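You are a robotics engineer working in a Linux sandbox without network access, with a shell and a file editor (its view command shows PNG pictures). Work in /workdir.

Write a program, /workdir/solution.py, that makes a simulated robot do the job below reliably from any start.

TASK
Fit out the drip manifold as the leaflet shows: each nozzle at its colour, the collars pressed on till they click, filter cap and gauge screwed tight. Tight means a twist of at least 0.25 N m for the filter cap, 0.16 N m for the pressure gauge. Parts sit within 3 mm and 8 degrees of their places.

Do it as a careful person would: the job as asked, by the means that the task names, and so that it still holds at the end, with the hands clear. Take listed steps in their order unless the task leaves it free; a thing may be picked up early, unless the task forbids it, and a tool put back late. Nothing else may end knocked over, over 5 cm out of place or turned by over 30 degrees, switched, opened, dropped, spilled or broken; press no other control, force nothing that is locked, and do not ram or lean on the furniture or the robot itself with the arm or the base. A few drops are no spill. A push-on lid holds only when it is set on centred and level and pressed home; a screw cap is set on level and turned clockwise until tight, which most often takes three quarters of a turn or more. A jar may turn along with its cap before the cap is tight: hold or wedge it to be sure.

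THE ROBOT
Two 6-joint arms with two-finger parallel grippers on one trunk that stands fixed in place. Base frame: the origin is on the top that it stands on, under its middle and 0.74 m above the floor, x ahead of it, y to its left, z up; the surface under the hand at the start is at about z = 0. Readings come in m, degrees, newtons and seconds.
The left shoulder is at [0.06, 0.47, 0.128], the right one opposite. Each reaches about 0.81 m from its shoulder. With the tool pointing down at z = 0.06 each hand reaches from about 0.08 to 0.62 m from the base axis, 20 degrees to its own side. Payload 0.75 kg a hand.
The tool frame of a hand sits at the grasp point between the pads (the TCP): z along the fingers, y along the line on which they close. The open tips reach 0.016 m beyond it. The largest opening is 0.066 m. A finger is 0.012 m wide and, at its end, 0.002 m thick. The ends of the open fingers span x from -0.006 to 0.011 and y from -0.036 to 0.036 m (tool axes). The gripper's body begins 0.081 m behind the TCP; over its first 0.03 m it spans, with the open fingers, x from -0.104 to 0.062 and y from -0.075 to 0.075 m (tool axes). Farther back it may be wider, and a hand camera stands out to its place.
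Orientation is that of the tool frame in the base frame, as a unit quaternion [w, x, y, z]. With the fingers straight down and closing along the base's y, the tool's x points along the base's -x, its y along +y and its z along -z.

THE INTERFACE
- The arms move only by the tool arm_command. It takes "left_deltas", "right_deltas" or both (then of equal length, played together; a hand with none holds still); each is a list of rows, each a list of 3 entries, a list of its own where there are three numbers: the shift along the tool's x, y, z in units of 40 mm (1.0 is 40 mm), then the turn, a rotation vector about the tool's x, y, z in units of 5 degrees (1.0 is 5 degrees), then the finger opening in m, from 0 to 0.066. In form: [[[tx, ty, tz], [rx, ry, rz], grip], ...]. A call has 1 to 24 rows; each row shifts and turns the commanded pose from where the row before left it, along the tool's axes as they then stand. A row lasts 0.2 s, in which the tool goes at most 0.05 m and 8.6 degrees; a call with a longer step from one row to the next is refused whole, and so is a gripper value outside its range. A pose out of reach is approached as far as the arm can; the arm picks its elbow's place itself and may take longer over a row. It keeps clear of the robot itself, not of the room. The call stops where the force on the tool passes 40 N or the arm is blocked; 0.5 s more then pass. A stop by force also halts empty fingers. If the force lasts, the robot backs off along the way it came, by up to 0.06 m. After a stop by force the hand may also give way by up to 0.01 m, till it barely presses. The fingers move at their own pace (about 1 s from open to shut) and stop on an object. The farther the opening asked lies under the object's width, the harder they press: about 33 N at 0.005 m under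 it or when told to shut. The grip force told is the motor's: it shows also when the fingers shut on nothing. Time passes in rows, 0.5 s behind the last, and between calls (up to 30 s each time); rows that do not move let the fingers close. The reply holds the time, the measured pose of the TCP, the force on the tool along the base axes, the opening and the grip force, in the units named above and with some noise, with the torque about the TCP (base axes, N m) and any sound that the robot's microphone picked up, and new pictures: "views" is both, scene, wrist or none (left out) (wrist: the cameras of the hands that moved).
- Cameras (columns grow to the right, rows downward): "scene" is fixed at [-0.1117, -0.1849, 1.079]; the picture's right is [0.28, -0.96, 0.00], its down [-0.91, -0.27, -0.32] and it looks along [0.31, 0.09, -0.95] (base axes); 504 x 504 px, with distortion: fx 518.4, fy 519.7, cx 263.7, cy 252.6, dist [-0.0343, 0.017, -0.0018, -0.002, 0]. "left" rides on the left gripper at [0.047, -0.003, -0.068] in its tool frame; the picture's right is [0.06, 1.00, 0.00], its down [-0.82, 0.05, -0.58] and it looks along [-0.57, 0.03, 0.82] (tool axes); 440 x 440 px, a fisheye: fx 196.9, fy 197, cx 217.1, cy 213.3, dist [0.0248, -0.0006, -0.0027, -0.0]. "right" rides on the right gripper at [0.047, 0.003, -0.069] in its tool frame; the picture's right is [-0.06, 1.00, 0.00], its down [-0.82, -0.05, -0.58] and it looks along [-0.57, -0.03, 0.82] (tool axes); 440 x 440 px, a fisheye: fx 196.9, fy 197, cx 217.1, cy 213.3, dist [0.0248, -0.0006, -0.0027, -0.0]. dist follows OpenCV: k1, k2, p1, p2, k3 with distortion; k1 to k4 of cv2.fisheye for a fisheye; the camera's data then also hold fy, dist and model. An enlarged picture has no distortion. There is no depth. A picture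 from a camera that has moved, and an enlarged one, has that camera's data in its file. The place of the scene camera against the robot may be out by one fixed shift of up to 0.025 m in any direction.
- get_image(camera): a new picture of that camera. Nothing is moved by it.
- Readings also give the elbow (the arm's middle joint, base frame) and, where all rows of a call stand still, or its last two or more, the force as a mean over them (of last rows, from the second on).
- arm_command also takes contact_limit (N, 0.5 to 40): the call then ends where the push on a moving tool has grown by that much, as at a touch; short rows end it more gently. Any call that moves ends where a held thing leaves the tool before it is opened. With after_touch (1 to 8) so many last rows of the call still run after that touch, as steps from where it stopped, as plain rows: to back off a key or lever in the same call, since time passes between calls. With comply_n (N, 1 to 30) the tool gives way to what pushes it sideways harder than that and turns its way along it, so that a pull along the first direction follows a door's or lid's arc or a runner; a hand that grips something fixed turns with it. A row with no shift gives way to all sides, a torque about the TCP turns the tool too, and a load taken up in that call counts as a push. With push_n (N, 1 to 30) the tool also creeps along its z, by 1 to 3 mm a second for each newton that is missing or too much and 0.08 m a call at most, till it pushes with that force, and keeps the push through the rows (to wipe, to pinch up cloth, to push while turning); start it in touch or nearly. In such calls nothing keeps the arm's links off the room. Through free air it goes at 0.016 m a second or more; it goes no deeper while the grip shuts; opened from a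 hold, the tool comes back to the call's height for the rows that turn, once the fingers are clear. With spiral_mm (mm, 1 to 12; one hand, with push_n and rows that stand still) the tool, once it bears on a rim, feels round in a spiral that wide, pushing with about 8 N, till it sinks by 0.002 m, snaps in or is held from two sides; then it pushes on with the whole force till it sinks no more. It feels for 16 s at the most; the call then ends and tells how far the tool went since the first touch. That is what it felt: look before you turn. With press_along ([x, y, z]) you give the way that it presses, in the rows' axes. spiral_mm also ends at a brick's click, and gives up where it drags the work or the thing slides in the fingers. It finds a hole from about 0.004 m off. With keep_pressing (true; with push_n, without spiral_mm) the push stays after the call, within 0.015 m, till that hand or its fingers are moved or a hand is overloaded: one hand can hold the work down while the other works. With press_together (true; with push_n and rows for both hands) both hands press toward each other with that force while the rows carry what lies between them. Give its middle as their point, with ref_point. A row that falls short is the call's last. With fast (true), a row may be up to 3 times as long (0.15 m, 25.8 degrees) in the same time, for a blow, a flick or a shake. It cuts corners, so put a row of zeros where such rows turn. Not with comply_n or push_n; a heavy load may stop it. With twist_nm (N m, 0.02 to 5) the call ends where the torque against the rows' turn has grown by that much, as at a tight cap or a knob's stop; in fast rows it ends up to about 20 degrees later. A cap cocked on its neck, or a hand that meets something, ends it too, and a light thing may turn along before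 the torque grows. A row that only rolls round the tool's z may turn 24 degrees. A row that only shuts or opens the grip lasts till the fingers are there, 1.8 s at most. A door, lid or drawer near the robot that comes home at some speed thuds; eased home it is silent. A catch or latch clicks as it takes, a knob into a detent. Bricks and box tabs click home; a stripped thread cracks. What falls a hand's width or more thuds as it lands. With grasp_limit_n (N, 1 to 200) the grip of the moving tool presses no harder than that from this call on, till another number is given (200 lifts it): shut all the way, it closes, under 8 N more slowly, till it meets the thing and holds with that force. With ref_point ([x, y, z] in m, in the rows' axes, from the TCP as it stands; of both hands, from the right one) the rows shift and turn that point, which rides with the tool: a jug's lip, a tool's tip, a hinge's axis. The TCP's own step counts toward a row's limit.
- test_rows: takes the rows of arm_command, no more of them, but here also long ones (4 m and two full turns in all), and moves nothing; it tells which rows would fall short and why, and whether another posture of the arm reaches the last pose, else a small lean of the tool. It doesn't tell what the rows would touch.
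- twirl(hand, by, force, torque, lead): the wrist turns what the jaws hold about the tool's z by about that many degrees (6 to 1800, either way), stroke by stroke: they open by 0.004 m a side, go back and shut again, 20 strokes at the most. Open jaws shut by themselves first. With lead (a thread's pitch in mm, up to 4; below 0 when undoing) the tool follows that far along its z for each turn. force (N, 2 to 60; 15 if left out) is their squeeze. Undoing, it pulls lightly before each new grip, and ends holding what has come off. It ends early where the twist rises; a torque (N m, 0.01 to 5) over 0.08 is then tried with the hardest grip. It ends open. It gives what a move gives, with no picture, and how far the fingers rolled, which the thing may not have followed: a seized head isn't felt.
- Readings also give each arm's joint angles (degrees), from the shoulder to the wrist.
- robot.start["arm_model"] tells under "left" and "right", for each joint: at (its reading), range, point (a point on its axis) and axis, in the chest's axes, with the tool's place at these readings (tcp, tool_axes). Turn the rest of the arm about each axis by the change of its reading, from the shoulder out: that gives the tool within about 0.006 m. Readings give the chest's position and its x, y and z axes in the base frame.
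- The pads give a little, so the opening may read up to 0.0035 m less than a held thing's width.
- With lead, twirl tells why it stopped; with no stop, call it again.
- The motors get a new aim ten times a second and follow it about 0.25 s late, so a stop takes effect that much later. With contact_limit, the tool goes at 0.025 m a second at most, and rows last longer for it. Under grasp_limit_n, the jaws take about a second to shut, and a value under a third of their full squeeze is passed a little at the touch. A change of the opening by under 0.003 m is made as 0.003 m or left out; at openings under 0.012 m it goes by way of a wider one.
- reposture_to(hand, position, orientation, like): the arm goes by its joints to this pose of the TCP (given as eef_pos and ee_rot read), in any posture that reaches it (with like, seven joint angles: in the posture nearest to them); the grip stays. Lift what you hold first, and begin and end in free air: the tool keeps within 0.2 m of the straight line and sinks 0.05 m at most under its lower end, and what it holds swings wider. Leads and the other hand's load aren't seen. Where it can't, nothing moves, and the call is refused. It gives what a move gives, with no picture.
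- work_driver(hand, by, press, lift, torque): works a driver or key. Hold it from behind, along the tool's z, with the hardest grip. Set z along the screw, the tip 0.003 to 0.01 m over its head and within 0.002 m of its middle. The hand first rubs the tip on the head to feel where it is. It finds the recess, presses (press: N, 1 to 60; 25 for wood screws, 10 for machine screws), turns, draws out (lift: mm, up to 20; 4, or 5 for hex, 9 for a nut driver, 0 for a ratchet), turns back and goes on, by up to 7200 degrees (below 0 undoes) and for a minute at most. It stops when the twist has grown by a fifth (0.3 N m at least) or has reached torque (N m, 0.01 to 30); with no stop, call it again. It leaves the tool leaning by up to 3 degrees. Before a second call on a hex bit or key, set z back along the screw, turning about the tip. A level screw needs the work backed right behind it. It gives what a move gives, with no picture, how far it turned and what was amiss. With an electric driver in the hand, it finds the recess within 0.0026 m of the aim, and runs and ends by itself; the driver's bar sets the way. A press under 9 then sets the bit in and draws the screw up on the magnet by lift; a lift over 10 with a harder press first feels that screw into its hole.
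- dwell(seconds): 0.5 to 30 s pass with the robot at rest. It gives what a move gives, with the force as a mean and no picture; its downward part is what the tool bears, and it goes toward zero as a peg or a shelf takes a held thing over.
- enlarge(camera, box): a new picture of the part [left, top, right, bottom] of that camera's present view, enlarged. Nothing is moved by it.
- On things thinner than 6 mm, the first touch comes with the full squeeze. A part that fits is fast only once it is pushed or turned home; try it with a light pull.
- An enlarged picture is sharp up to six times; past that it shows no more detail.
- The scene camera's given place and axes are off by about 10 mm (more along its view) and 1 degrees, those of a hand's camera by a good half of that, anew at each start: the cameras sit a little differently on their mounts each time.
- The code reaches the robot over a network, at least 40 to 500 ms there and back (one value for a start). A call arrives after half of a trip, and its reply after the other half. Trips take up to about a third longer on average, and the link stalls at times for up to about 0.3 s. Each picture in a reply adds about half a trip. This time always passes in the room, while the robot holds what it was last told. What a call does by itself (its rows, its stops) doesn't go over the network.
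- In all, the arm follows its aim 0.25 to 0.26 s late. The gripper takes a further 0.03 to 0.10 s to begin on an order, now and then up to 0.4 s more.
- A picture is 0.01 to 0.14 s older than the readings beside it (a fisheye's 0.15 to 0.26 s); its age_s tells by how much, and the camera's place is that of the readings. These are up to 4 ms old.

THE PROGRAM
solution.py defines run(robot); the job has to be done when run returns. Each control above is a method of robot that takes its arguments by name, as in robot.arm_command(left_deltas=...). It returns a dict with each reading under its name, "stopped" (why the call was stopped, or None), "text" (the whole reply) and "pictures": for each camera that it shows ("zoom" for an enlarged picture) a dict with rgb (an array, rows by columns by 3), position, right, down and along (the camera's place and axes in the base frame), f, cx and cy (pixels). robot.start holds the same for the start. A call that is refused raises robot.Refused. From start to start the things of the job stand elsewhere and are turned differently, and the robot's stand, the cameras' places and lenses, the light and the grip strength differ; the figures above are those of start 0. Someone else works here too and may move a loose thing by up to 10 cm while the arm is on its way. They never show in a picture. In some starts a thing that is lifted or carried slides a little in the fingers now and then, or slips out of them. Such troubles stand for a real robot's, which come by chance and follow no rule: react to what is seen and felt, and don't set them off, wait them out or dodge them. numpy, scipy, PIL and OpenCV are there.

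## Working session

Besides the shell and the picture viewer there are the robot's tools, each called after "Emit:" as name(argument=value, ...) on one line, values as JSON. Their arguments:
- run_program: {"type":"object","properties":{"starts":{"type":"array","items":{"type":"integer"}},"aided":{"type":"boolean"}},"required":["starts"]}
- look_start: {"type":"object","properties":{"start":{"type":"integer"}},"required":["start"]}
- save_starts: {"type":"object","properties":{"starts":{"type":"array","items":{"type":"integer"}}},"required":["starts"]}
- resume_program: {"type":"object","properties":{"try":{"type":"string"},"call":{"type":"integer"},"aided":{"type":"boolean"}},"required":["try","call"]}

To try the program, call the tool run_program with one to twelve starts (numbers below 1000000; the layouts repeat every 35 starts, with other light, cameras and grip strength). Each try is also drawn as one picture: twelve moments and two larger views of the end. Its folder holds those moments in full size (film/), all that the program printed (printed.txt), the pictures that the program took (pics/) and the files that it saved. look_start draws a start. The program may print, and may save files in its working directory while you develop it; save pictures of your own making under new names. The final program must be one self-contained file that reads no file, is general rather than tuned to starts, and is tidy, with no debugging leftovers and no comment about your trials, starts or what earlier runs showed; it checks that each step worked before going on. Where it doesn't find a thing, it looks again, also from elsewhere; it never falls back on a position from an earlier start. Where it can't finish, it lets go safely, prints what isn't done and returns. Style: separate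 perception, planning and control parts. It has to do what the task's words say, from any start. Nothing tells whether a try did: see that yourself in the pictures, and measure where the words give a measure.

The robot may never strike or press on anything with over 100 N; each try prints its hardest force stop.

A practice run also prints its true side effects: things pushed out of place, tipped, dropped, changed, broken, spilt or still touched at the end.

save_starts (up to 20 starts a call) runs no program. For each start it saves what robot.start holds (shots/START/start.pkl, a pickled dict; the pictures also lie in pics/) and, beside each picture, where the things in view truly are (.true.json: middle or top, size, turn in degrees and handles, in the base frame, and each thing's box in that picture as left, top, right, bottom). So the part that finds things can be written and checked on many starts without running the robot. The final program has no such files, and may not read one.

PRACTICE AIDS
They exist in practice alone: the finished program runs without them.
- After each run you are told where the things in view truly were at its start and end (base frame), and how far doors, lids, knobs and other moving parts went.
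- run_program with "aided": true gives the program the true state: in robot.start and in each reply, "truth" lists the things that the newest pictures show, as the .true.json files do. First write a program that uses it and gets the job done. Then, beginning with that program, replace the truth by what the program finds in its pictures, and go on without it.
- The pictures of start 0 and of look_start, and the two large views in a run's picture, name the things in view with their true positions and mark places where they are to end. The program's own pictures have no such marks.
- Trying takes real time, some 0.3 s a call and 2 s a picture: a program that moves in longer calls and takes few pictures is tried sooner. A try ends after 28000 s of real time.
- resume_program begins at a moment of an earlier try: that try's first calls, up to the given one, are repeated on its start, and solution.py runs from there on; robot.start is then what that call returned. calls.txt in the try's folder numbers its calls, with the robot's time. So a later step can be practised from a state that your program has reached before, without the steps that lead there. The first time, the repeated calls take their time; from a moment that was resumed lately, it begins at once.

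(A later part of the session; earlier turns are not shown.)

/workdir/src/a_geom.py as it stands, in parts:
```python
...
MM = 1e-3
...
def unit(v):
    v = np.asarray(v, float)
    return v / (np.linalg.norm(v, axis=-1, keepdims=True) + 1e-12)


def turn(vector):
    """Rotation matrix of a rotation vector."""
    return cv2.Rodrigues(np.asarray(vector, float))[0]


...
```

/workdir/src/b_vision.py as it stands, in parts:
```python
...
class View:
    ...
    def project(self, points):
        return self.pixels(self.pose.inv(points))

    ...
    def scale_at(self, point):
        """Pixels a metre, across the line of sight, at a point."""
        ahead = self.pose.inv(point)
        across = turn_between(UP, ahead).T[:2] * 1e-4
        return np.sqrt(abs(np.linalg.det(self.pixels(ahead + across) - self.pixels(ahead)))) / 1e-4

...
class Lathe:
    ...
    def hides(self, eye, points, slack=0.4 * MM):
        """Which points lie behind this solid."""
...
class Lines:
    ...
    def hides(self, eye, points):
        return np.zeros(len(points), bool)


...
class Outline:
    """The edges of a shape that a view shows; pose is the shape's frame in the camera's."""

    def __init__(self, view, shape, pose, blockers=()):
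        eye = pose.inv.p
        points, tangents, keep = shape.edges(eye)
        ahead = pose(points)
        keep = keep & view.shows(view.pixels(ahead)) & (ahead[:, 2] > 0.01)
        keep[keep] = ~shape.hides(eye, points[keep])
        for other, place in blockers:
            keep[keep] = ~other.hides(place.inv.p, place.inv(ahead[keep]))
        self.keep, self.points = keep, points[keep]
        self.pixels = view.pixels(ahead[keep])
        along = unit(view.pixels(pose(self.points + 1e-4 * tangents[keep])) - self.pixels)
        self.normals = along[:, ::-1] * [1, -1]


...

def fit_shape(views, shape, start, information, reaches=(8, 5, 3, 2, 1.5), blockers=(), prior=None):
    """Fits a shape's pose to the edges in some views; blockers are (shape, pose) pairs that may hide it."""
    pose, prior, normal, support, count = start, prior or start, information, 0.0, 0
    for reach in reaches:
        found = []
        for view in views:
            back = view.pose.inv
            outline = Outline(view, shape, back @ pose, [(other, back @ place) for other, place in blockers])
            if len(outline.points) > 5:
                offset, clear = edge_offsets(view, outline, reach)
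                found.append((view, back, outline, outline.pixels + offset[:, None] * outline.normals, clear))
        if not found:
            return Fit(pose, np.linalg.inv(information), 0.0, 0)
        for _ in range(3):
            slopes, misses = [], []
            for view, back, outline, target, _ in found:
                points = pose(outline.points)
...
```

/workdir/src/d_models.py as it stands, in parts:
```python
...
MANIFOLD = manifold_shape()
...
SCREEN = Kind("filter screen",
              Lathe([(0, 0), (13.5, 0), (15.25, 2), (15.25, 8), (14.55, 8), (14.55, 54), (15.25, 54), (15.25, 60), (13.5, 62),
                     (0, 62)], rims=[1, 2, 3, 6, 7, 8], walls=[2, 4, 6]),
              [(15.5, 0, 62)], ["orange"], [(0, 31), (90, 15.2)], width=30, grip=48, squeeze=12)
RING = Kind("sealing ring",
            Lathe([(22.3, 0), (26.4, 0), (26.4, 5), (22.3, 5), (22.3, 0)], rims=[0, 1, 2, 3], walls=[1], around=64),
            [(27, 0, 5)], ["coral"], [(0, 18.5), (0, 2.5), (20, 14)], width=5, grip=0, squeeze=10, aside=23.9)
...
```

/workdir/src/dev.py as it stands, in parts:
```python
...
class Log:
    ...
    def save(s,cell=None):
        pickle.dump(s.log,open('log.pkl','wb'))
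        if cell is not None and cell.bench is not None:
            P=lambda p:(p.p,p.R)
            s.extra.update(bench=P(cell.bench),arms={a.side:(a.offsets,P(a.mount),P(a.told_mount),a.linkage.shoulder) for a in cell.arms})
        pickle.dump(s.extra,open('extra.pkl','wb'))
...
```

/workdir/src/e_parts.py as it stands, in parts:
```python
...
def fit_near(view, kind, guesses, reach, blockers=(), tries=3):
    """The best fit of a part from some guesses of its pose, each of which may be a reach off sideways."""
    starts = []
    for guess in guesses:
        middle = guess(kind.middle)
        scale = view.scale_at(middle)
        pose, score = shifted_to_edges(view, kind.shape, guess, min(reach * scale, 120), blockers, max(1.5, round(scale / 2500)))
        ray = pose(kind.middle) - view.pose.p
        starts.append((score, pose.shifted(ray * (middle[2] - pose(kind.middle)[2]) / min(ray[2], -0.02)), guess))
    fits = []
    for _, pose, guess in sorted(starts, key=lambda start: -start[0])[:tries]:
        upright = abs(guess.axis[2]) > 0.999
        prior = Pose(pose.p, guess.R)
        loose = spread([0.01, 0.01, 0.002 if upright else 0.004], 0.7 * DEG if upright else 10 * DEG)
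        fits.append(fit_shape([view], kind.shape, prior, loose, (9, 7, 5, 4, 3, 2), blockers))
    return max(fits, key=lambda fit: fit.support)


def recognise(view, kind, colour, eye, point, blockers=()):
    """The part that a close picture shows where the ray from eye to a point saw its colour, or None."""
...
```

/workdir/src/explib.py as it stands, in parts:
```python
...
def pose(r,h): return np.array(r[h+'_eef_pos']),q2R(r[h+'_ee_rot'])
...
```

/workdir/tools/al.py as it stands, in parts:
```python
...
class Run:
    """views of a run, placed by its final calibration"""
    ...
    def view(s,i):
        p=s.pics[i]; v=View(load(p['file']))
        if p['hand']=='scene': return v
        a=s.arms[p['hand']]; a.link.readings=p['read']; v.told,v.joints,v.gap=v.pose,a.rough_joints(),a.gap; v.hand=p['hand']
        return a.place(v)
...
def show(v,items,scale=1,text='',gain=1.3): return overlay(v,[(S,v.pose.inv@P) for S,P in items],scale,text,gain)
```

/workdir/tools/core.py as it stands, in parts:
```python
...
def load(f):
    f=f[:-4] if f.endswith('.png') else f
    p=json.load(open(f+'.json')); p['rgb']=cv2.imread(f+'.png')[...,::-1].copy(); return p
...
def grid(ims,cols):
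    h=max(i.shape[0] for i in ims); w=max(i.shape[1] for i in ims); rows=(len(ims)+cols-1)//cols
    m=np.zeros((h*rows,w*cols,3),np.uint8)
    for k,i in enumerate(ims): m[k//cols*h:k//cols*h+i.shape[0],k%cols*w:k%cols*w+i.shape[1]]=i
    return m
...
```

```bash
cd /workdir && cat src/dev.py src/x_do.py src/x_run.py src/x_ring.py src/x_tq.py; cat tools/al.py tools/q6.py tools/q7.py; ls tools runs
```

```text
# ---------------- development only ----------------
import pickle, time, traceback
np.set_printoptions(precision=2,suppress=True,linewidth=200)
class Log:
    def __init__(s,robot): s.r=robot; s.log=[]; s.start=robot.start; s.Refused=robot.Refused; s.extra={}; s.add('start',{},robot.start)
    def add(s,n,k,r):
        d={a:b for a,b in r.items() if a!='pictures'}
        d['pictures']={c:{a:b for a,b in p.items() if a!='rgb'} for c,p in (r.get('pictures') or {}).items()}
        s.log.append((n,k,d))
    def __getattr__(s,n):
        def f(**k):
            r=getattr(s.r,n)(**k); s.add(n,k,r); return r
        return f
    def save(s,cell=None):
        pickle.dump(s.log,open('log.pkl','wb'))
        if cell is not None and cell.bench is not None:
            P=lambda p:(p.p,p.R)
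            s.extra.update(bench=P(cell.bench),arms={a.side:(a.offsets,P(a.mount),P(a.told_mount),a.linkage.shoulder) for a in cell.arms})
        pickle.dump(s.extra,open('extra.pkl','wb'))
def resumed(robot,run):
    d='/workdir/runs/'+run; L=pickle.load(open(d+'/log.pkl','rb')); X=pickle.load(open(d+'/extra.pkl','rb'))
    rb=Log(robot); rb.start={**L[0][2],**robot.start,'pictures':pickle.load(open('/workdir/shots/0/start.pkl','rb'))['pictures']}; rb.log=[]; rb.add('start',{},rb.start)
    rb.start.update(rb.dwell(seconds=0.5),pictures=rb.start['pictures'],truth=L[0][2].get('truth')); c=Cell(rb); c.bench=Pose(*X['bench'])
    for a in c.arms: o,m,t,a.linkage.shoulder=X['arms'][a.side]; a.offsets,a.mount,a.told_mount=o,Pose(*m),Pose(*t)
    return rb,c
def truth_solids(T,skip=None):
    out=[]
    for t in T:
        if t is skip: continue
        P=Pose(t['centre'],about('z',t['yaw']*DEG)); s=np.array(t['size'])*1e3/2
        out.append(box(P,(-s[0],s[0]),(-s[1],s[1]),(-s[2],s[2])) if t['name'] in('nozzle block','parts board') else post(P,s[0] if t['tilt']<20 else 28,-s[2],s[2]))
    return out
KINDS={k.name:k for k in (SCREEN,RING,CAP,GAUGE,COLLAR,NOZZLE)}
def things_from(T):
    out=[]
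    for t in T:
        k=NOZZLE if t['name'].endswith('nozzle') else KINDS.get(t['name'])
        if k: out.append(Thing(k,Pose(np.array(t['centre'])-k.middle),t['name'].split()[0])); out[-1].t=t
    return out
def tell(c,name,X):
    T=[t for t in c.link.call('get_image',camera='scene')['truth'] if t['name']==name]
    t=min(T,key=lambda t:np.linalg.norm(t['centre']-X),default=None); print('   TRUTH',t and (t['centre'],t['tilt'],t['yaw']))
def said(r): return [l for l in r['text'].split('\n') if not l.startswith(('left','right','chest','clock'))]
def refit(v,k,pose,reach,info,blockers=()):
    sc=v.scale_at(pose(k.middle)); P=shifted_to_edges(v,k.shape,pose,min(reach*sc,110),blockers,blur=2.5)[0]
    return fit_shape([v],k.shape,P,info,(10,10,7,7,5,3,2),blockers,prior=pose)
def do(c,a,th,seat,mouth,piece,force,twist=None,over=None):
    k=th.kind; print('==',th.name,len(c.link.robot.log)); seat=c.bench@seat; rise=(over or mouth)*MM-seat.p[2]+HOVER
    O=c.obstacles(a,[th]); leans={}
    for l in ([0] if twist or k is RING else [0,15,-15,30,-30]):
        p=plan_placing(a.linkage,k,grasp_pose(k,0,l*DEG).inv,seat,rise,c.obstacles(a,[th]+c.fitted*(k is RING)),a.joints)
        if p: leans[l*DEG]=p[0]+abs(l)/25
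    g=plan_grasp(a.linkage,th,leans,O,a.joints)
    c.travel(a,level_spin(th.pose)@g.pose@at(z=-g.back/MM-10),opening=g.opening)
    F=refit(a.look_at(th.middle,k.size+.014),k,th.pose,.013,spread([.02,.02,.002],.5*DEG)); th.pose=Pose(F.pose.p); 
    T=th.pose@g.pose; a.go(T@at(z=-g.back/MM+10)); a.centre(T@at(z=-g.back/MM+10)); a.go(T@at(z=-4),.008); a.advance(a.miss(T),T)
    print(' lean',round(g.lean/DEG),'fit',round(F.support,2),th.middle*1e3,'miss',a.miss(T)*1e3,(a.joints/DEG).round())
    a.set_fingers(0,k.squeeze); a.set_fingers(0)
    held=a.tool.inv@th.pose; print(' gap',a.gap,a.reading('gripper_force'))
    c.loose.remove(th); a.go(a.tool.shifted(.03*UP),.008)
    yaw=plan_placing(a.linkage,k,held,seat,rise,c.obstacles(a,c.fitted*(k is RING)),a.joints)[1]
    c.travel(a,spun(seat,yaw,held).shifted(rise*UP),load=load_balls(k,held))
    v=a.look_at([a.tool(held(k.middle)),seat.p*[1,1,0]+UP*(mouth-5)*MM],k.size+.003)
    F=refit(v,k,v.tool@held,.003,spread(.002,4*DEG)); h2=v.tool.inv@F.pose; print(' held',round(F.support,2),(h2.p-held.p)*1e3,(h2.axis-held.axis)/DEG,'gap',a.gap)
    if a.gap<k.width-.004: raise Setback('lost')
    held=Pose(h2.p,turn_between(held.axis,h2.axis)@held.R)
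    bl=[(k.shape,F.pose)]+[(t.kind.shape,t.pose) for t in c.fitted]
    G=fit_shape([v],Shape(piece,Lathe(PIPE.profile/MM,[],[],PIPE.pose)),c.bench,spread([.003,.003,.001],.02*DEG),(14,10,7,5,3,2),bl); off=G.pose(c.bench.inv(seat.p))-seat.p; print(' seat',round(G.support,2),G.count,off*1e3)
    T=spun(seat.shifted(off),yaw,held); P=held.p; H=lambda:-a.miss(T,P)[2]; entry=mouth*MM-seat.p[2]
    if over: a.go(T.shifted((rise-HOVER+.005)*UP),.008); a.centre(T.shifted((rise-HOVER+.005)*UP),P,.001)
    a.go(T.shifted((entry+.007)*UP),.008); a.centre(T.shifted((entry+.007)*UP),P); tr=[]; hs=1
    for i in range(25):
        h=H(); tr.append(f'{h*1e3:.1f}({np.linalg.norm(a.miss(T,P)[:2])*1e3:.1f},{a.reading("wrist_force")[2]:.0f})')
        if h<.001 or (hs-h<.0008 and a.reading("wrist_force")[2]>3): break
        hs=h; step=min(.004,h+.0005)
        a.advance(-step*UP,T if h>entry-.001 else None,P,learn=h>entry+.003)
    print(' '.join(tr))
    for f in force:
        r=a.press(f,P); print(' press',f,r[a.side+'_wrist_force'],r['stopped'],said(r),round(H()*1e3,1))
        if 'click' in r['text']: break
    a.look_at(a.tool(held(k.middle)),k.size+.01)
    if twist:
        print(' call',len(c.link.robot.log))
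        for i in range(2):
            r=c.link.call('twirl',hand=a.side,by=720,force=20,torque=twist,lead=twist*8); print(said(r),round(H()*1e3,1),a.miss(T,P)*1e3,r['left_wrist_torque'],a.gap)
            a.guess_aim(True)
            if r['stopped']: break
    a.set_fingers(min(k.width+.01,OPEN) if k is not RING else .009,200); a.go(a.tool.shifted(.04*UP),.01); th.pose=seat.shifted(off); c.fitted.append(th)
    v=a.look_at(th.middle,k.size+.01); tell(c,th.name,th.middle)
def run(robot):
    rb=Log(robot); c=Cell(rb)
    try:
        c.fixtures=[box(Pose([0.45,0,0],about('y',28*DEG)),(0,20),(-230,260),(0,320))]
        c.calibrate(); print('bench',c.bench.p*1e3,round(c.bench.R[1,0]*57.3,2),c.report[0].max().round(1),len(c.report[0]),np.round(c.report[1],2))
        rb.extra['survey']=len(rb.log); T={}; rb.extra['close']=[]; done=set()
        for a,pts in ((c.left,[(-150,460),(150,460),(150,200),(-150,200)]),(c.right,[(-150,-80),(150,-80),(150,-340),(-130,-320)])):
            for x,y in pts:
                P=c.bench(np.array([x,y,0])*MM)
                r=plan_look(a.linkage,a.mount,a.lens.rays([217,125]),P,.31,c.obstacles(a),a.joints)
                if r is None: print('no look',x,y); continue
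                c.travel(a,r[1],.03); a.look(); tr=rb.log[-1][2]['truth']; a.look(WIDE)
                for t in tr:
                    X=np.array(t['centre']); key=(t['name'],tuple(X))
                    if np.abs(X-P)[:2].max()<.17 and key not in done and not t['name'].startswith(('drip','parts')) and 'block' not in t['name']:
                        done.add(key); a.look_at(X+(c.bench.p-[.312,-.091,0])*(abs(c.bench.p[0]-.312)<.02),.05); rb.extra['close'].append((len(rb.log)-1,t))
                if (x,y)==(-150,200):
                    c.travel(a,Pose(c.bench([-.08,.13,.26]),tool_axes(0,30*DEG)),.03); rb.extra['leaflet']=len(rb.log); a.look()
            c.park(a)
        print(len(done))
    except Exception: print(traceback.format_exc()[-500:])
    finally: rb.save(c)
def ringz(c,a):
    r=c.link.call('get_image',camera='left'); return [(t['centre'],t['size'],t['tilt']) for t in r['truth'] if t['name']=='sealing ring']
def run(robot):
    rb,c=resumed(robot,'013_start2'); a=c.left; a.opening=.056
    try:
        T=a.tool; print(T((3.2*MM,0,TIP))*1e3,a.gap)
        T=T.shifted([0,0,-.003]); a.advance(a.miss(T),T)
        for o in (.050,.046,.042,.038):
            a.set_fingers(o,200); a.set_fingers(o); f=a.reading('gripper_force')
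            a.go(T.shifted(.012*UP),.004); print(o,a.gap,f,a.reading('gripper_force'),ringz(c,a)); a.look_at(a.tool((0,0,.01)),.034)
            a.go(T.shifted(.002*UP),.004); a.set_fingers(.06); a.advance(a.miss(T),T); print('   ',ringz(c,a))
    except Exception: print(traceback.format_exc()[-500:])
    finally: rb.save(c)
def run(robot):
    rb,c=resumed(robot,'013_start2'); a=c.left; k=GAUGE
    def Y(): return [(t['yaw'],t['centre'][2]) for t in c.link.call('get_image',camera='left')['truth'] if t['name']==k.name]
    def roll(deg,grip,step=24,**o):
        n=int(np.ceil(abs(deg)/step)); r=c.link.call('arm_command',left_deltas=[[[0,0,0],[0,0,deg/n/5],grip]]*n,**o)
        print(f"roll {deg:.0f} q5 {a.joints[5]/DEG:.0f} tq {r['left_wrist_torque'][2]} f {r['left_wrist_force']} gap {a.gap} tip {a.tool((0,0,TIP))*1e3}",said(r),Y() if grip==0 else ''); return r
    def grip(g,f): c.link.call('arm_command',left_deltas=[[[0,0,0],[0,0,0],g]]*2,grasp_limit_n=f)
    try:
        print(Y())
        for s in range(6):
            r=roll(a.joints[5]/DEG+150,0,twist_nm=.15)
            if r['stopped']: break
            grip(.05,12); roll(a.joints[5]/DEG-150,.05); grip(0,12); print(Y())
        grip(0,200); print(Y())
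        for i in range(6): roll(1.5,0)
    except Exception: print(traceback.format_exc()[-500:])
    finally: rb.save(c)
import json,pickle,glob,sys,os,time
exec(open('/workdir/tools/core.py').read())
for _f in 'c_kin d_models e_calib e_parts f_plan f_grasp g_servo h_job'.split():
    if os.path.exists(f'/workdir/src/{_f}.py'): exec(compile(open(f'/workdir/src/{_f}.py').read(),f'/workdir/src/{_f}.py','exec'))
class Run:
    """views of a run, placed by its final calibration"""
    def __init__(s,run):
        s.dir=glob.glob(f'/workdir/runs/{run}')[0]; s.log=L=pickle.load(open(s.dir+'/log.pkl','rb')); s.extra=X=pickle.load(open(s.dir+'/extra.pkl','rb'))
        st=dict(L[0][2]); st['pictures']={c:load(f'{s.dir}/pics/000_{c}') for c in ('left','right') if os.path.exists(f'{s.dir}/pics/000_{c}.png')}
        for c in ('left','right'):
            if c not in st['pictures']: st['pictures'][c]=load(f'/workdir/shots/0/pics/000_{c}')
        s.cell=Cell(type('r',(),{'start':st})); s.bench=s.cell.bench=Pose(*X['bench']); s.arms={a.side:a for a in s.cell.arms}
        for h,(o,m,t,*sh) in X['arms'].items(): a=s.arms[h]; a.linkage.shoulder=(sh or [a.nominal.shoulder])[0]; a.offsets,a.mount,a.told_mount=o,Pose(*m),Pose(*t)
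        fs=sorted((f for f in glob.glob(s.dir+'/pics/*.png') if '/000_' not in f),key=lambda f:int(os.path.basename(f).split('_')[0])); fs=fs[len(fs)-sum(len(d['pictures']) for n,k,d in L[1:]):]; s.pics=[]; last=L[0][2]; i=0; s.truth=L[0][2].get('truth')
        for j,(n,k,d) in enumerate(L[1:],1):
            if 'left_eef_pos' in d: last=d
            for c in d['pictures']:
                if i<len(fs): s.pics.append(dict(file=fs[i],hand=k.get('camera',c),read=last,call=j,truth=d.get('truth'),zoom=c=='zoom')); i+=1
    def view(s,i):
        p=s.pics[i]; v=View(load(p['file']))
        if p['hand']=='scene': return v
        a=s.arms[p['hand']]; a.link.readings=p['read']; v.told,v.joints,v.gap=v.pose,a.rough_joints(),a.gap; v.hand=p['hand']
        return a.place(v)
    def after(s,key,zoom=True): return [i for i,p in enumerate(s.pics) if p['call']>=s.extra[key] and p['zoom']==zoom and p['hand']!='scene']
def show(v,items,scale=1,text='',gain=1.3): return overlay(v,[(S,v.pose.inv@P) for S,P in items],scale,text,gain)
exec(open('al.py').read())
ims=[]
for s in (1,7,14,16):
    R=Run(f'021_start{s}'); F=[i for i,p in enumerate(R.pics) if p['call']>=R.extra['survey'] and not p['zoom']]
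    V=[R.view(i) for i in F]; t=time.time(); L=find_leaflet([V[4],V[2],V[6]],R.bench); t1=time.time()
    A=[from_above(v) for v in V]; B=find_block(A[-2:],R.bench)
    print(s,'leaflet',R.bench.inv(L.pose.p)*1e3,turn_vector(L.pose.R)/DEG,round(L.support,2),'block',B.pose.p*1e3,turn_vector(B.pose.R)[2]/DEG,round(B.support,2),B.count,round(t1-t,1),round(time.time()-t1,1))
    ims.append(show(V[4],[(leaflet_shape(297),L.pose)]))
    T={(t['name'],tuple(t['centre'])):t for c,t in R.extra['close']}; off=R.bench.p-([.312,-.091,0] if s!=16 else R.bench.p); hits={k:[] for k in T}; false={}
    for a in A[:4]+A[5:]:
        for k in KINDS:
            for col in k.tints[:1] if k is not NOZZLE else k.tints:
                for st,px in spots(a,k,col):
                    m=[key for key,t in T.items() if t['name'] in (k.name,col+' nozzle'*(k is NOZZLE)) and np.linalg.norm(a.project(np.array(t['centre'])+off)-px)<22]
                    if m: hits[m[0]].append(round(float(st),1))
                    elif np.linalg.norm(px-300)<230: false[k.name]=false.get(k.name,0)+1
    print('  ',' | '.join(f"{k[0].split()[-1][:4]} {sorted(v)[::-1][:3]}" for k,v in hits.items()),false)
    if s==7: ex=[A[2].rgb,(np.dstack([tint(A[2],'white'),tint(A[2],'grey'),tint(A[2],'orange')])*255*~A[2].hidden[...,None]).astype(np.uint8),A[7].rgb,(np.dstack([tint(A[7],'red')+tint(A[7],'yellow'),tint(A[7],'grey'),tint(A[7],'green')])*255*~A[7].hidden[...,None]).astype(np.uint8)]
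save('../v/a.png',grid([cv2.resize(i,(400,400),interpolation=cv2.INTER_AREA) for i in ims+ex],4))
exec(open('al.py').read())
KN={k.name:k for k in KINDS}; bad=[]; res={}
for s in (1,7,14,16):
    R=Run(f'021_start{s}'); off=R.bench.p-([.312,-.091,0] if s!=16 else R.bench.p)
    for call,t in R.extra['close']:
        k=KN.get(t['name'],NOZZLE if t['name'].endswith('nozzle') else None)
        if k is None: continue
        v=R.view([i for i,p in enumerate(R.pics) if p['call']==call][0]); X=np.array(t['centre'])+off; col=t['name'].split()[0] if k is NOZZLE else k.tints[0]
        if v.shows(v.project(k.skin+X-k.middle)).mean()<.7: continue
        t0=time.time(); F=recognise(v,k,col,v.pose.p,X,[(MANIFOLD,R.bench)]); m=F.pose(k.middle); tilt=angle_between(F.pose.axis,UP)/DEG
        res.setdefault(k.name,[]).append(f"{F.support:.2f}/{F.share:.2f}/{(m-X)[2]*1e3:.0f}"+(f"/T{tilt:.0f}:{t['tilt']}" if max(tilt,t['tilt'])>4 else '')+(f"/D{np.linalg.norm(m-X)*1e3:.0f}" if np.linalg.norm(m-X)>.006 else ''))
        if F.support<.62 or abs(tilt-t['tilt'])>8: bad.append(cv2.resize(show(v,[(k.shape,F.pose)],1.5,f'{s} {F.support:.2f}')[130:530,130:530],(260,260),interpolation=cv2.INTER_AREA))
        if k in(RING,SCREEN):
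            p=v.project(F.pose(k.skin[k.skin[:,2]>k.height-.0005])).astype(int); print(k.name[-4:],np.median(v.hsv[p[:,1].clip(0,439),p[:,0].clip(0,439)],0).round(2),np.median(v.hsv[::9,::9].reshape(-1,3),0).round(2),end='; ')
print()
for k,v in res.items(): print(k,' '.join(v))
save('../v/a.png',grid(bad[:12],6))
runs:
002_start1
003_start0
004_start0
005_start0
006_start0
006_start2
006_start5
007_start2
007_start5
008_start2
009_start2
010_start2
011_start1
011_start16
012_start1
013_start2
014_start2
015_start2
016_start2
017_start2
018_start2
019_start2
020_start2
021_start1
021_start14
021_start16
021_start7

tools:
al.py
c1.py
close.pkl
core.py
k1.pkl
k1.py
kin.py
lib.py
manif.py
mont.py
obs.pkl
obs2.pkl
p1.py
q1.py
q2.py
q3.py
q4.py
q5.py
q6.py
q7.py
s1.py
s2.py
t1.py
t2.py
t3.py
t4.py
t5.py
t6.py
t7.py
t8.py
```

```bash
cd /workdir && cat tools/core.py | head -80; cat tools/mont.py; ls shots/0 shots/0/pics; python tools/mont.py v/a.png 3 504 shots/0/pics/000_scene.png shots/7/pics/000_scene.png shots/14/pics/000_scene.png shots/1/pics/000_scene.png shots/16/pics/000_scene.png shots/19/pics/000_scene.png
```

```text
import json,pickle,glob,sys,os
for _f in ('a_geom','b_vision'): exec(open(f'/workdir/src/{_f}.py').read())
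np.set_printoptions(precision=3,suppress=True,linewidth=200)
def load(f):
    f=f[:-4] if f.endswith('.png') else f
    p=json.load(open(f+'.json')); p['rgb']=cv2.imread(f+'.png')[...,::-1].copy(); return p
def save(f,im): cv2.imwrite(f,np.ascontiguousarray(im[...,::-1]) if im.ndim==3 else im)
def grid(ims,cols):
    h=max(i.shape[0] for i in ims); w=max(i.shape[1] for i in ims); rows=(len(ims)+cols-1)//cols
    m=np.zeros((h*rows,w*cols,3),np.uint8)
    for k,i in enumerate(ims): m[k//cols*h:k//cols*h+i.shape[0],k%cols*w:k%cols*w+i.shape[1]]=i
    return m
def overlay(view,items,scale=1,text='',gain=1.0,mask=True):
    im=np.clip(view.rgb*gain,0,255).astype(np.uint8)
    if mask: im[view.hidden]=(im[view.hidden]*0.6+[60,0,60]).astype(np.uint8)
    im=cv2.resize(im,None,fx=scale,fy=scale,interpolation=cv2.INTER_CUBIC)
    for shape,pose in items:
        o=Outline(view,shape,pose)
        if len(o.points)<2: continue
        off,cl=edge_offsets(view,o,1.5)
        for p,a,c in zip(o.pixels,off,cl):
            q=tuple(int(v) for v in np.round((p+0.5)*scale-0.5))
            cv2.circle(im,q,1 if scale>1.4 else 0,(0,255,0) if abs(a)<0.9 and c>0.25 else (255,0,255),-1)
    cv2.putText(im,text,(4,14),0,0.45,(255,255,0),1); return im
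def mount0(h):
    s=1 if h=='left' else -1
    u,_,vt=np.linalg.svd(np.array([[0.06*s,0.9982,0],[-0.8168,0.0492*s,-0.5748],[-0.5738,0.0345*s,0.8183]]).T)
    return Pose([0.0472,-0.0028*s,-0.0685],u@vt)
def bundle(build,m,free,obs,iters=4,reaches=(4,3,2,1.5),prior_sig=3.0,verbose=True):
    """obs: list of dict(views=[(view,arg)],pose,prior,info); shape=build(m,arg); joint fit of poses and shape parameters"""
    m=dict(m); m0=dict(m)
    for reach in reaches:
        n=len(free); H=np.eye(n)/prior_sig**2; g=np.array([m0[k]-m[k] for k in free])/prior_sig**2; store=[]; cache={}
        def shapes(arg):
            if arg not in cache: cache[arg]=[build(m,arg)]+[build({**m,k:m[k]+1e-3},arg) for k in free]
            return cache[arg]
        for o in obs:
            Js=[];rs=[];ws=[]
            for v,arg in o['views']:
                SS=shapes(arg); P=o['pose']; ol=Outline(v,SS[0],P)
                if len(ol.points)<6: continue
                off,cl=edge_offsets(v,ol,reach); pts=P(ol.points)
                push=np.stack([((v.pixels(pts+1e-5*e)-ol.pixels)*ol.normals).sum(1)/1e-5 for e in np.eye(3)],1)
                cols=[]
                for S in SS[1:]:
                    e=S.edges(P.inv.p)[0]
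                    cols.append((push*(P(e[ol.keep])-pts)).sum(1)/1e-3 if len(e)==len(ol.keep) else np.zeros(len(pts)))
                sc=max(0.3*reach,0.45); w=cl/(1+(off/sc)**2)**2/sc**2/4
                Js.append(np.c_[push,np.cross(pts-P.p,push),np.array(cols).T]); rs.append(off); ws.append(w)
            if not Js: store.append(None); continue
            J=np.vstack(Js); r=np.concatenate(rs); w=np.concatenate(ws)
            A=J.T@(w[:,None]*J); b=J.T@(w*r); A[:6,:6]+=o['info']; b[:6]+=o['info']@o['pose'].step_to(o['prior'])
            Ai=np.linalg.inv(A[:6,:6]); H+=A[6:,6:]-A[6:,:6]@Ai@A[:6,6:]; g+=b[6:]-A[6:,:6]@Ai@b[:6]; store.append((Ai,A[:6,6:],b[:6]))
            o['sup']=np.mean((np.abs(r)<0.9)&(w>0.05))
        d=np.linalg.solve(H,g)
        for k,x in zip(free,d): m[k]+=x
        for o,s in zip(obs,store):
            if s: o['pose']=o['pose'].nudged(s[0]@(s[2]-s[1]@d))
    sd=np.sqrt(np.diag(np.linalg.inv(H)))
    if verbose: print(' '.join(f'{k}={m[k]:.2f}({s:.2f})' for k,s in zip(free,sd)))
    return m
def rough_mask(v,h,gap=0.066,grow=7):
    M=mount0(h).inv; m=np.zeros(v.hidden.shape,np.uint8)
    for s in(-1,1):
        pts=np.array([(x,s*(gap*500+y),z) for x,y,z in [(3,0,16),(-8,0,16),(3,2,16),(-25,5,-30),(-25,5,-60),(10,20,-22),(25,45,-35),(25,60,-60),(10,5,-60)]])*MM
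        d=np.vstack([a+(b-a)*np.linspace(0,1,8)[:,None] for a in pts for b in pts]); d=M(d); d=d[d[:,2]>0.005]
        cv2.fillConvexPoly(m,cv2.convexHull(np.clip(v.pixels(d),-3000,3000).astype(np.int32)),1)
    k=int(grow*v.focal[0]/197)*2+1
    v.hidden=cv2.dilate(m,np.ones((k,k),np.uint8))>0
    if v.model=='fisheye': v.hidden[330:]=True
def runpics(run):
    """pairs log entries with picture files"""
    L=pickle.load(open(f'/workdir/runs/{run}/log.pkl','rb')); fs=sorted(f for f in glob.glob(f'/workdir/runs/{run}/pics/*.png') if '/000_' not in f); out=[]; last=L[0][2]; i=0
    for n,k,d in L[1:]:
        if 'left_eef_pos' in d: last=d
        for c in d['pictures']: out.append((fs[i],k.get('camera'),last)); i+=1
    return out
def plot(panels,f='/workdir/v/a.png',W=1500,H=170):
    """panels: list of (title,[series or (x,y)])"""
    ims=[];cols=[(0,90,220),(220,60,0),(0,150,0),(150,0,150),(0,0,0),(200,160,0)]
import sys
from PIL import Image, ImageDraw
def mont(files,out,cols=3,size=None,label=True):
    ims=[Image.open(f).convert('RGB') for f in files]
    if size: ims=[i.resize((size,int(size*i.height/i.width)),Image.LANCZOS) for i in ims]
    w=max(i.width for i in ims); h=max(i.height for i in ims)
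    rows=(len(ims)+cols-1)//cols
    m=Image.new('RGB',(w*min(cols,len(ims)),h*rows))
    d=ImageDraw.Draw(m)
    for k,i in enumerate(ims):
        m.paste(i,((k%cols)*w,(k//cols)*h))
        if label: d.text(((k%cols)*w+3,(k//cols)*h+3),'/'.join(files[k].split('/')[-3:]).replace('/pics',''),fill=(255,255,0))
    m.save(out)
if __name__=='__main__':
    out=sys.argv[1]; cols=int(sys.argv[2]); size=int(sys.argv[3]) or None
    mont(sys.argv[4:],out,cols,size)
shots/0:
pics
start.pkl

shots/0/pics:
000_left.json
000_left.png
000_left.true.json
000_right.json
000_right.png
000_right.true.json
000_scene.json
000_scene.png
000_scene.true.json
```

View /workdir/v/a.png

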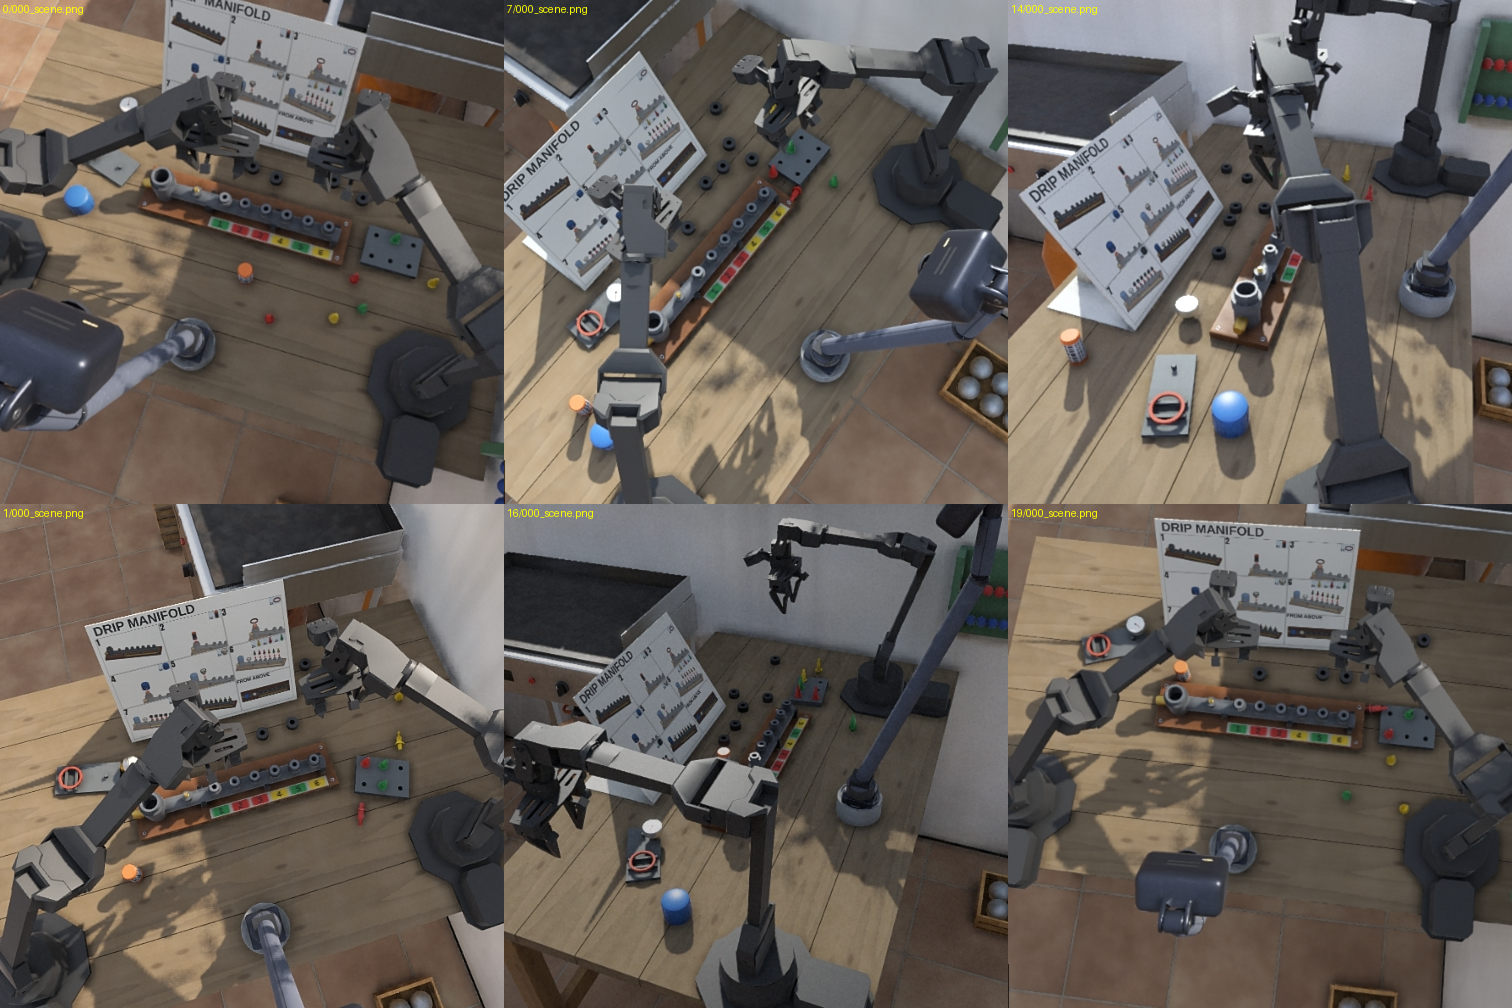

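```bash
cd /workdir && python - <<'E'
import json,glob,numpy as np
D={}
for s in range(20):
    T={}
    for f in glob.glob(f'shots/{s}/pics/*.true.json'):
        j=json.load(open(f))
        for t in (j if isinstance(j,list) else j.get('things',j)):
            T[(t['name'],tuple(t.get('centre',t.get('middle',[0]))))]=t
    man=[k for k in T if 'manifold' in k[0]]
    o=np.array(man[0][1]) if man else np.array([.312,-.021,0])
    for k,t in T.items():
        n=k[0] if 'nozzle' not in k[0] or 'block' in k[0] else 'nozzle'
        D.setdefault(n,[]).append((s,np.array(k[1])-[o[0],o[1]-.07,0],t.get('tilt'),t.get('yaw'),t.get('size')))
for n,v in D.items():
    P=np.array([x[1] for x in v])*1e3
    print(n,len(v),P.min(0).round(),P.max(0).round(),v[0][4])
    if n in('filter screen','sealing ring','filter cap','pressure gauge','parts board','nozzle block'): print('   ',' '.join(f"{x[0]}:({x[1][0]*1e3:.0f},{x[1][1]*1e3:.0f}{',T%d'%x[2] if x[2]>3 else ''}{',Y%d'%x[3] if 'board' in n or 'block' in n else ''})" for x in v))
E
```

```text
nozzle 119 [-228. -458.    8.] [138. -47.  29.] [0.021, 0.021, 0.052]
filter screen 20 [-202.   28.   31.] [250. 496.  31.] [0.031, 0.031, 0.062]
    0:(-140,28) 1:(-127,332) 2:(-136,116) 3:(-81,424) 4:(-133,378) 5:(-96,83) 6:(-87,325) 7:(17,467) 8:(-29,496) 9:(105,264) 10:(-71,416) 11:(-202,115) 12:(82,112) 13:(72,118) 14:(250,417) 15:(-163,385) 16:(29,62) 17:(-194,183) 18:(137,164) 19:(73,259)
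sealing ring 20 [-26. 329.  19.] [153. 494.  19.] [0.054, 0.054, 0.005]
    0:(51,457) 1:(133,432) 2:(131,421) 3:(57,469) 4:(146,426) 5:(-26,453) 6:(48,467) 7:(123,329) 8:(153,431) 9:(73,459) 10:(102,480) 11:(48,413) 12:(57,494) 13:(17,486) 14:(53,468) 15:(103,423) 16:(66,400) 17:(73,476) 18:(-19,475) 19:(121,466)
lock collar 120 [  15. -460.    8.] [273. 134.   8.] [0.03, 0.03, 0.016]
filter cap 20 [-242.  192.   24.] [156. 538.  24.] [0.054, 0.054, 0.048]
    0:(-81,433) 1:(-21,474) 2:(-89,435) 3:(-180,413) 4:(-18,411) 5:(-190,400) 6:(-242,375) 7:(-59,480) 8:(-135,289) 9:(-83,401) 10:(-210,388) 11:(-173,422) 12:(-167,336) 13:(-145,192) 14:(-45,452) 15:(156,538) 16:(-54,482) 17:(-156,329) 18:(-161,414) 19:(-17,528)
pressure gauge 20 [ 82. 234.  17.] [251. 414.  25.] [0.042, 0.042, 0.034]
    0:(178,414) 1:(123,297,T62) 2:(134,269) 3:(93,245) 4:(107,324) 5:(110,241) 6:(158,354) 7:(115,248) 8:(123,260) 9:(233,397) 10:(251,343) 11:(150,289) 12:(85,267) 13:(110,279) 14:(111,269) 15:(225,330) 16:(82,323) 17:(114,234) 18:(125,245) 19:(172,382)
nozzle block 1 [   8. -264.    8.] [   8. -264.    8.] [0.124, 0.09, 0.016]
    14:(8,-264,Y-90)
```

```bash
cd /workdir/tools && time python q6.py
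```

```text
1 leaflet [186.97   71.214   3.082] [-0.003  1.037 -0.239] 0.59 block [ 230.54  -360.343    0.93 ] 66.09991751219573 0.61 200 0.4 2.9
   scre [3.9, 3.7] | cap [3.9, 3.3, 3.1] | ring [4.3, 3.9, 3.8] | gaug [3.4, 2.1, 1.9] | coll [4.0, 3.9, 3.9] | nozz [3.6, 3.5] | nozz [3.9, 3.8, 3.8] | coll [4.1, 3.9, 3.8] | coll [4.1, 4.0] | coll [3.7, 3.7] | coll [4.0, 3.9] | nozz [4.2, 3.7, 3.5] | nozz [3.6, 3.3, 3.0] | coll [4.0] | nozz [4.1, 3.8, 3.7] | nozz [4.1, 3.8, 3.7] {'filter screen': 37, 'nozzle': 23, 'lock collar': 88, 'pressure gauge': 6, 'sealing ring': 10}
7 leaflet [187.932  70.328   2.368] [-0.008  1.175  0.647] 0.6 block [ 316.103 -351.714    1.137] 90.50018998869474 0.93 167 0.3 2.4
   cap [3.9, 3.8, 1.4] | scre [4.1] | ring [4.8, 3.4] | gaug [3.2, 2.9] | nozz [3.7, 3.5] | nozz [3.9, 3.8, 3.7] | coll [3.6, 3.6, 3.1] | coll [3.7, 3.0, 3.0] | coll [3.7, 3.5] | coll [3.7, 3.4, 3.2] | coll [3.8, 3.5] | nozz [4.1, 3.7, 3.5] | nozz [4.0, 3.9, 3.8] | nozz [4.2, 3.6, 3.0] | coll [3.6] | nozz [4.0, 3.8] {'filter screen': 28, 'nozzle': 25, 'lock collar': 97, 'pressure gauge': 4, 'sealing ring': 8, 'filter cap': 1}
14 leaflet [187.246 125.179  -0.249] [-0.161  0.227 -0.887] 0.76 block [ 314.301 -355.78     0.939] 90.9046538364658 0.86 200 0.3 2.3
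   cap [3.7, 3.6, 3.4] | scre [1.9] | ring [4.1, 3.9, 3.8] | coll [3.7, 3.5, 3.5] | gaug [4.0, 3.8, 3.6] | leaf [] | nozz [4.1, 3.9] | nozz [3.5, 3.5, 3.5] | coll [3.8, 3.4, 3.1] | coll [3.7, 3.4] | coll [3.6, 3.0] | coll [3.5, 3.3, 1.2] | nozz [4.0, 3.8, 3.4] | nozz [3.7, 3.6, 3.5] | nozz [4.2, 3.7, 3.4] | coll [3.4] | nozz [4.2, 3.6] {'sealing ring': 14, 'filter screen': 23, 'nozzle': 23, 'lock collar': 96, 'pressure gauge': 20, 'filter cap': 1}
16 leaflet [187.184  67.516   2.125] [-0.062  1.457 -0.471] 0.81 block [ 247.903 -421.867    0.992] 97.81525444567416 0.62 200 0.4 2.5
   cap [4.0, 3.9] | ring [4.7, 4.2, 3.9] | gaug [3.8, 3.7, 3.3] | scre [3.7, 3.4] | nozz [4.1, 3.9] | nozz [4.1, 3.8, 3.8] | nozz [4.0, 3.9, 3.8] | coll [3.6, 3.5, 2.8] | coll [3.6, 3.2, 2.7] | coll [3.6, 3.6, 3.6] | coll [3.3, 3.2, 3.1] | coll [3.5, 3.4, 3.3] | nozz [3.8, 3.7] | nozz [4.0, 3.9, 3.7] | nozz [4.0, 4.0, 3.8] | coll [3.5, 3.5] {'filter screen': 17, 'nozzle': 25, 'lock collar': 103, 'filter cap': 1, 'sealing ring': 6, 'pressure gauge': 1}
real	0m29.120s
user	0m28.856s
sys	0m0.600s
```

```bash
cd /workdir/tools && cat > q8.py <<'E'
exec(open('al.py').read())
ims=[]
for s in (1,7,14,16):
    R=Run(f'021_start{s}'); off=R.bench.p-([.312,-.091,0] if s!=16 else R.bench.p)
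    for call,t in R.extra['close']:
        if t['name'] not in('sealing ring','filter screen'): continue
        k=RING if 'ring' in t['name'] else SCREEN
        v=R.view([i for i,p in enumerate(R.pics) if p['call']==call][0]); X=np.array(t['centre'])+off
        F=recognise(v,k,k.tints[0],v.pose.p,X,[(MANIFOLD,R.bench)]); c=v.project(F.pose(k.middle)); r=int(v.scale_at(X)*.036)
        im=show(v,[(k.shape,F.pose)],3,gain=1); x,y=(c*3).astype(int); im=cv2.copyMakeBorder(im,400,400,400,400,0)[y+400-3*r:y+400+3*r,x+400-3*r:x+400+3*r]
        ims.append(cv2.resize(im,(380,380),interpolation=cv2.INTER_AREA)); print(s,k.name,F.support,v.scale_at(X))
save('../v/a.png',grid(ims,4))
E
python q8.py
```

```text
1 filter screen 0.7742064595222473 3801.498417858725
1 sealing ring 0.39720451831817627 3926.3325278892025
7 filter screen 0.7934051156044006 3244.607771111384
7 sealing ring 0.5025218725204468 3787.7372261092137
14 filter screen 0.5439457297325134 3668.6548150920194
14 sealing ring 0.5132275223731995 3295.8314103946873
16 sealing ring 0.7683794498443604 3662.143873238161
16 filter screen 0.7597346901893616 3048.660606024699
```

View /workdir/v/a.png

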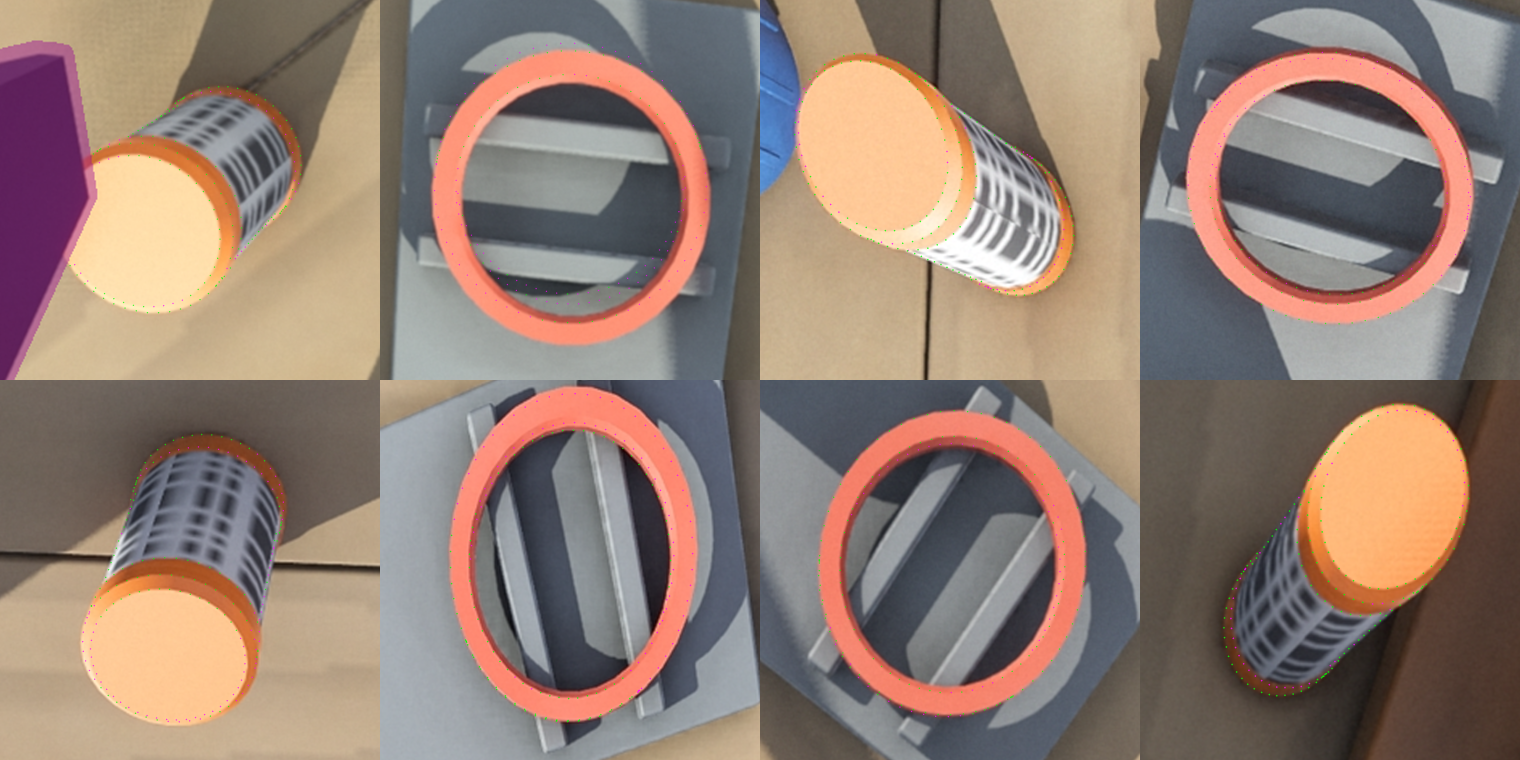

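```bash
cd /workdir && python - <<'E'
s=open('src/b_vision.py').read()
s=s.replace('''    """The edges of a shape that a view shows; pose is the shape's frame in the camera's."""

    def __init__(self, view, shape, pose, blockers=()):
''','''    """The edges of a shape that a view shows, or only those of its silhouette; pose is the shape's frame in the camera's."""

    def __init__(self, view, shape, pose, blockers=(), silhouette=False):
''')
s=s.replace('''        self.keep, self.points = keep, points[keep]
''','''        if silhouette:
            sight = points[keep] - eye
            beside = 0.25 * MM * unit(np.cross(sight, tangents[keep]))
            keep[keep] = ~(shape.hides(eye, eye + 3 * (sight + beside)) & shape.hides(eye, eye + 3 * (sight - beside)))
        self.keep, self.points = keep, points[keep]
''')
s=s.replace('''def fit_shape(views, shape, start, information, reaches=(8, 5, 3, 2, 1.5), blockers=(), prior=None):
    """Fits a shape's pose to the edges in some views; blockers are (shape, pose) pairs that may hide it."""
''','''def fit_shape(views, shape, start, information, reaches=(8, 5, 3, 2, 1.5), blockers=(), prior=None, inner=99):
    """Fits a shape's pose to the edges in some views, looking for them within each reach, in pixels, in turn.

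    Blockers are (shape, pose) pairs that may hide it. Edges within its silhouette count from the reach inner down.
    """
''')
s=s.replace('''[(other, back @ place) for other, place in blockers])
            if len(outline.points) > 5''','''[(other, back @ place) for other, place in blockers], reach > inner)
            if len(outline.points) > 5''')
open('src/b_vision.py','w').write(s)
s=open('src/e_parts.py').read()
s=s.replace("(9, 7, 5, 4, 3, 2), blockers))","(10, 7, 5, 3, 2.5, 2), blockers, inner=2.5))")
open('src/e_parts.py','w').write(s)
E
cd tools; python q8.py; python q7.py | tail -6
```

```text
1 filter screen 0.7788201570510864 3801.498417858725
1 sealing ring 0.375 3926.3325278892025
7 filter screen 0.7937027812004089 3244.607771111384
7 sealing ring 0.5379015803337097 3787.7372261092137
14 filter screen 0.4421112537384033 3668.6548150920194
14 sealing ring 0.5132275223731995 3295.8314103946873
16 sealing ring 0.6052106022834778 3662.143873238161
16 filter screen 0.7602582573890686 3048.660606024699
filter screen 0.78/0.19/2 0.79/0.15/2 0.44/0.18/3 0.76/0.51/2
sealing ring 0.38/1.00/-0 0.54/1.00/-1 0.51/0.95/1 0.61/0.97/3
pressure gauge 0.84/0.23/-1/T61:62 0.75/0.75/-0 0.68/0.71/1 0.57/0.72/-7/D8
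lock collar 0.90/0.92/4 0.72/0.86/2 0.71/1.00/1 0.84/0.96/2 0.69/0.99/2 0.80/0.88/2 0.95/0.87/2 0.79/0.98/2 0.76/0.94/2 0.67/0.99/3 0.64/0.98/2 0.89/0.90/1 0.86/0.95/4 0.83/0.86/3 0.75/0.91/2 0.89/0.99/3 0.60/0.99/2 0.92/0.94/3 0.57/0.90/2 0.85/1.00/2 0.81/0.99/3 0.89/0.99/3 0.92/0.98/3 0.90/0.99/3
nozzle 0.81/0.89/0/T102:102 0.83/0.95/-1 0.74/1.00/-0 0.86/0.98/-1/T103:102 0.73/0.96/-3 0.82/0.94/-1 0.85/0.93/-1/T68:68 0.86/0.92/-0 0.87/0.96/-1 0.97/0.99/-2 0.86/0.92/-1 0.55/0.92/-1/D11 0.89/0.98/-0 0.77/0.85/-1/T67:67 0.94/0.94/-2 0.76/0.68/-1/T103:102 0.77/0.96/0 0.84/0.98/0 0.77/0.93/0 0.86/0.92/-1 0.89/0.87/-2 0.85/0.99/1 0.96/0.93/-2 0.88/0.92/-2
filter cap 0.83/0.51/2 0.93/0.61/3 0.92/0.84/3
```

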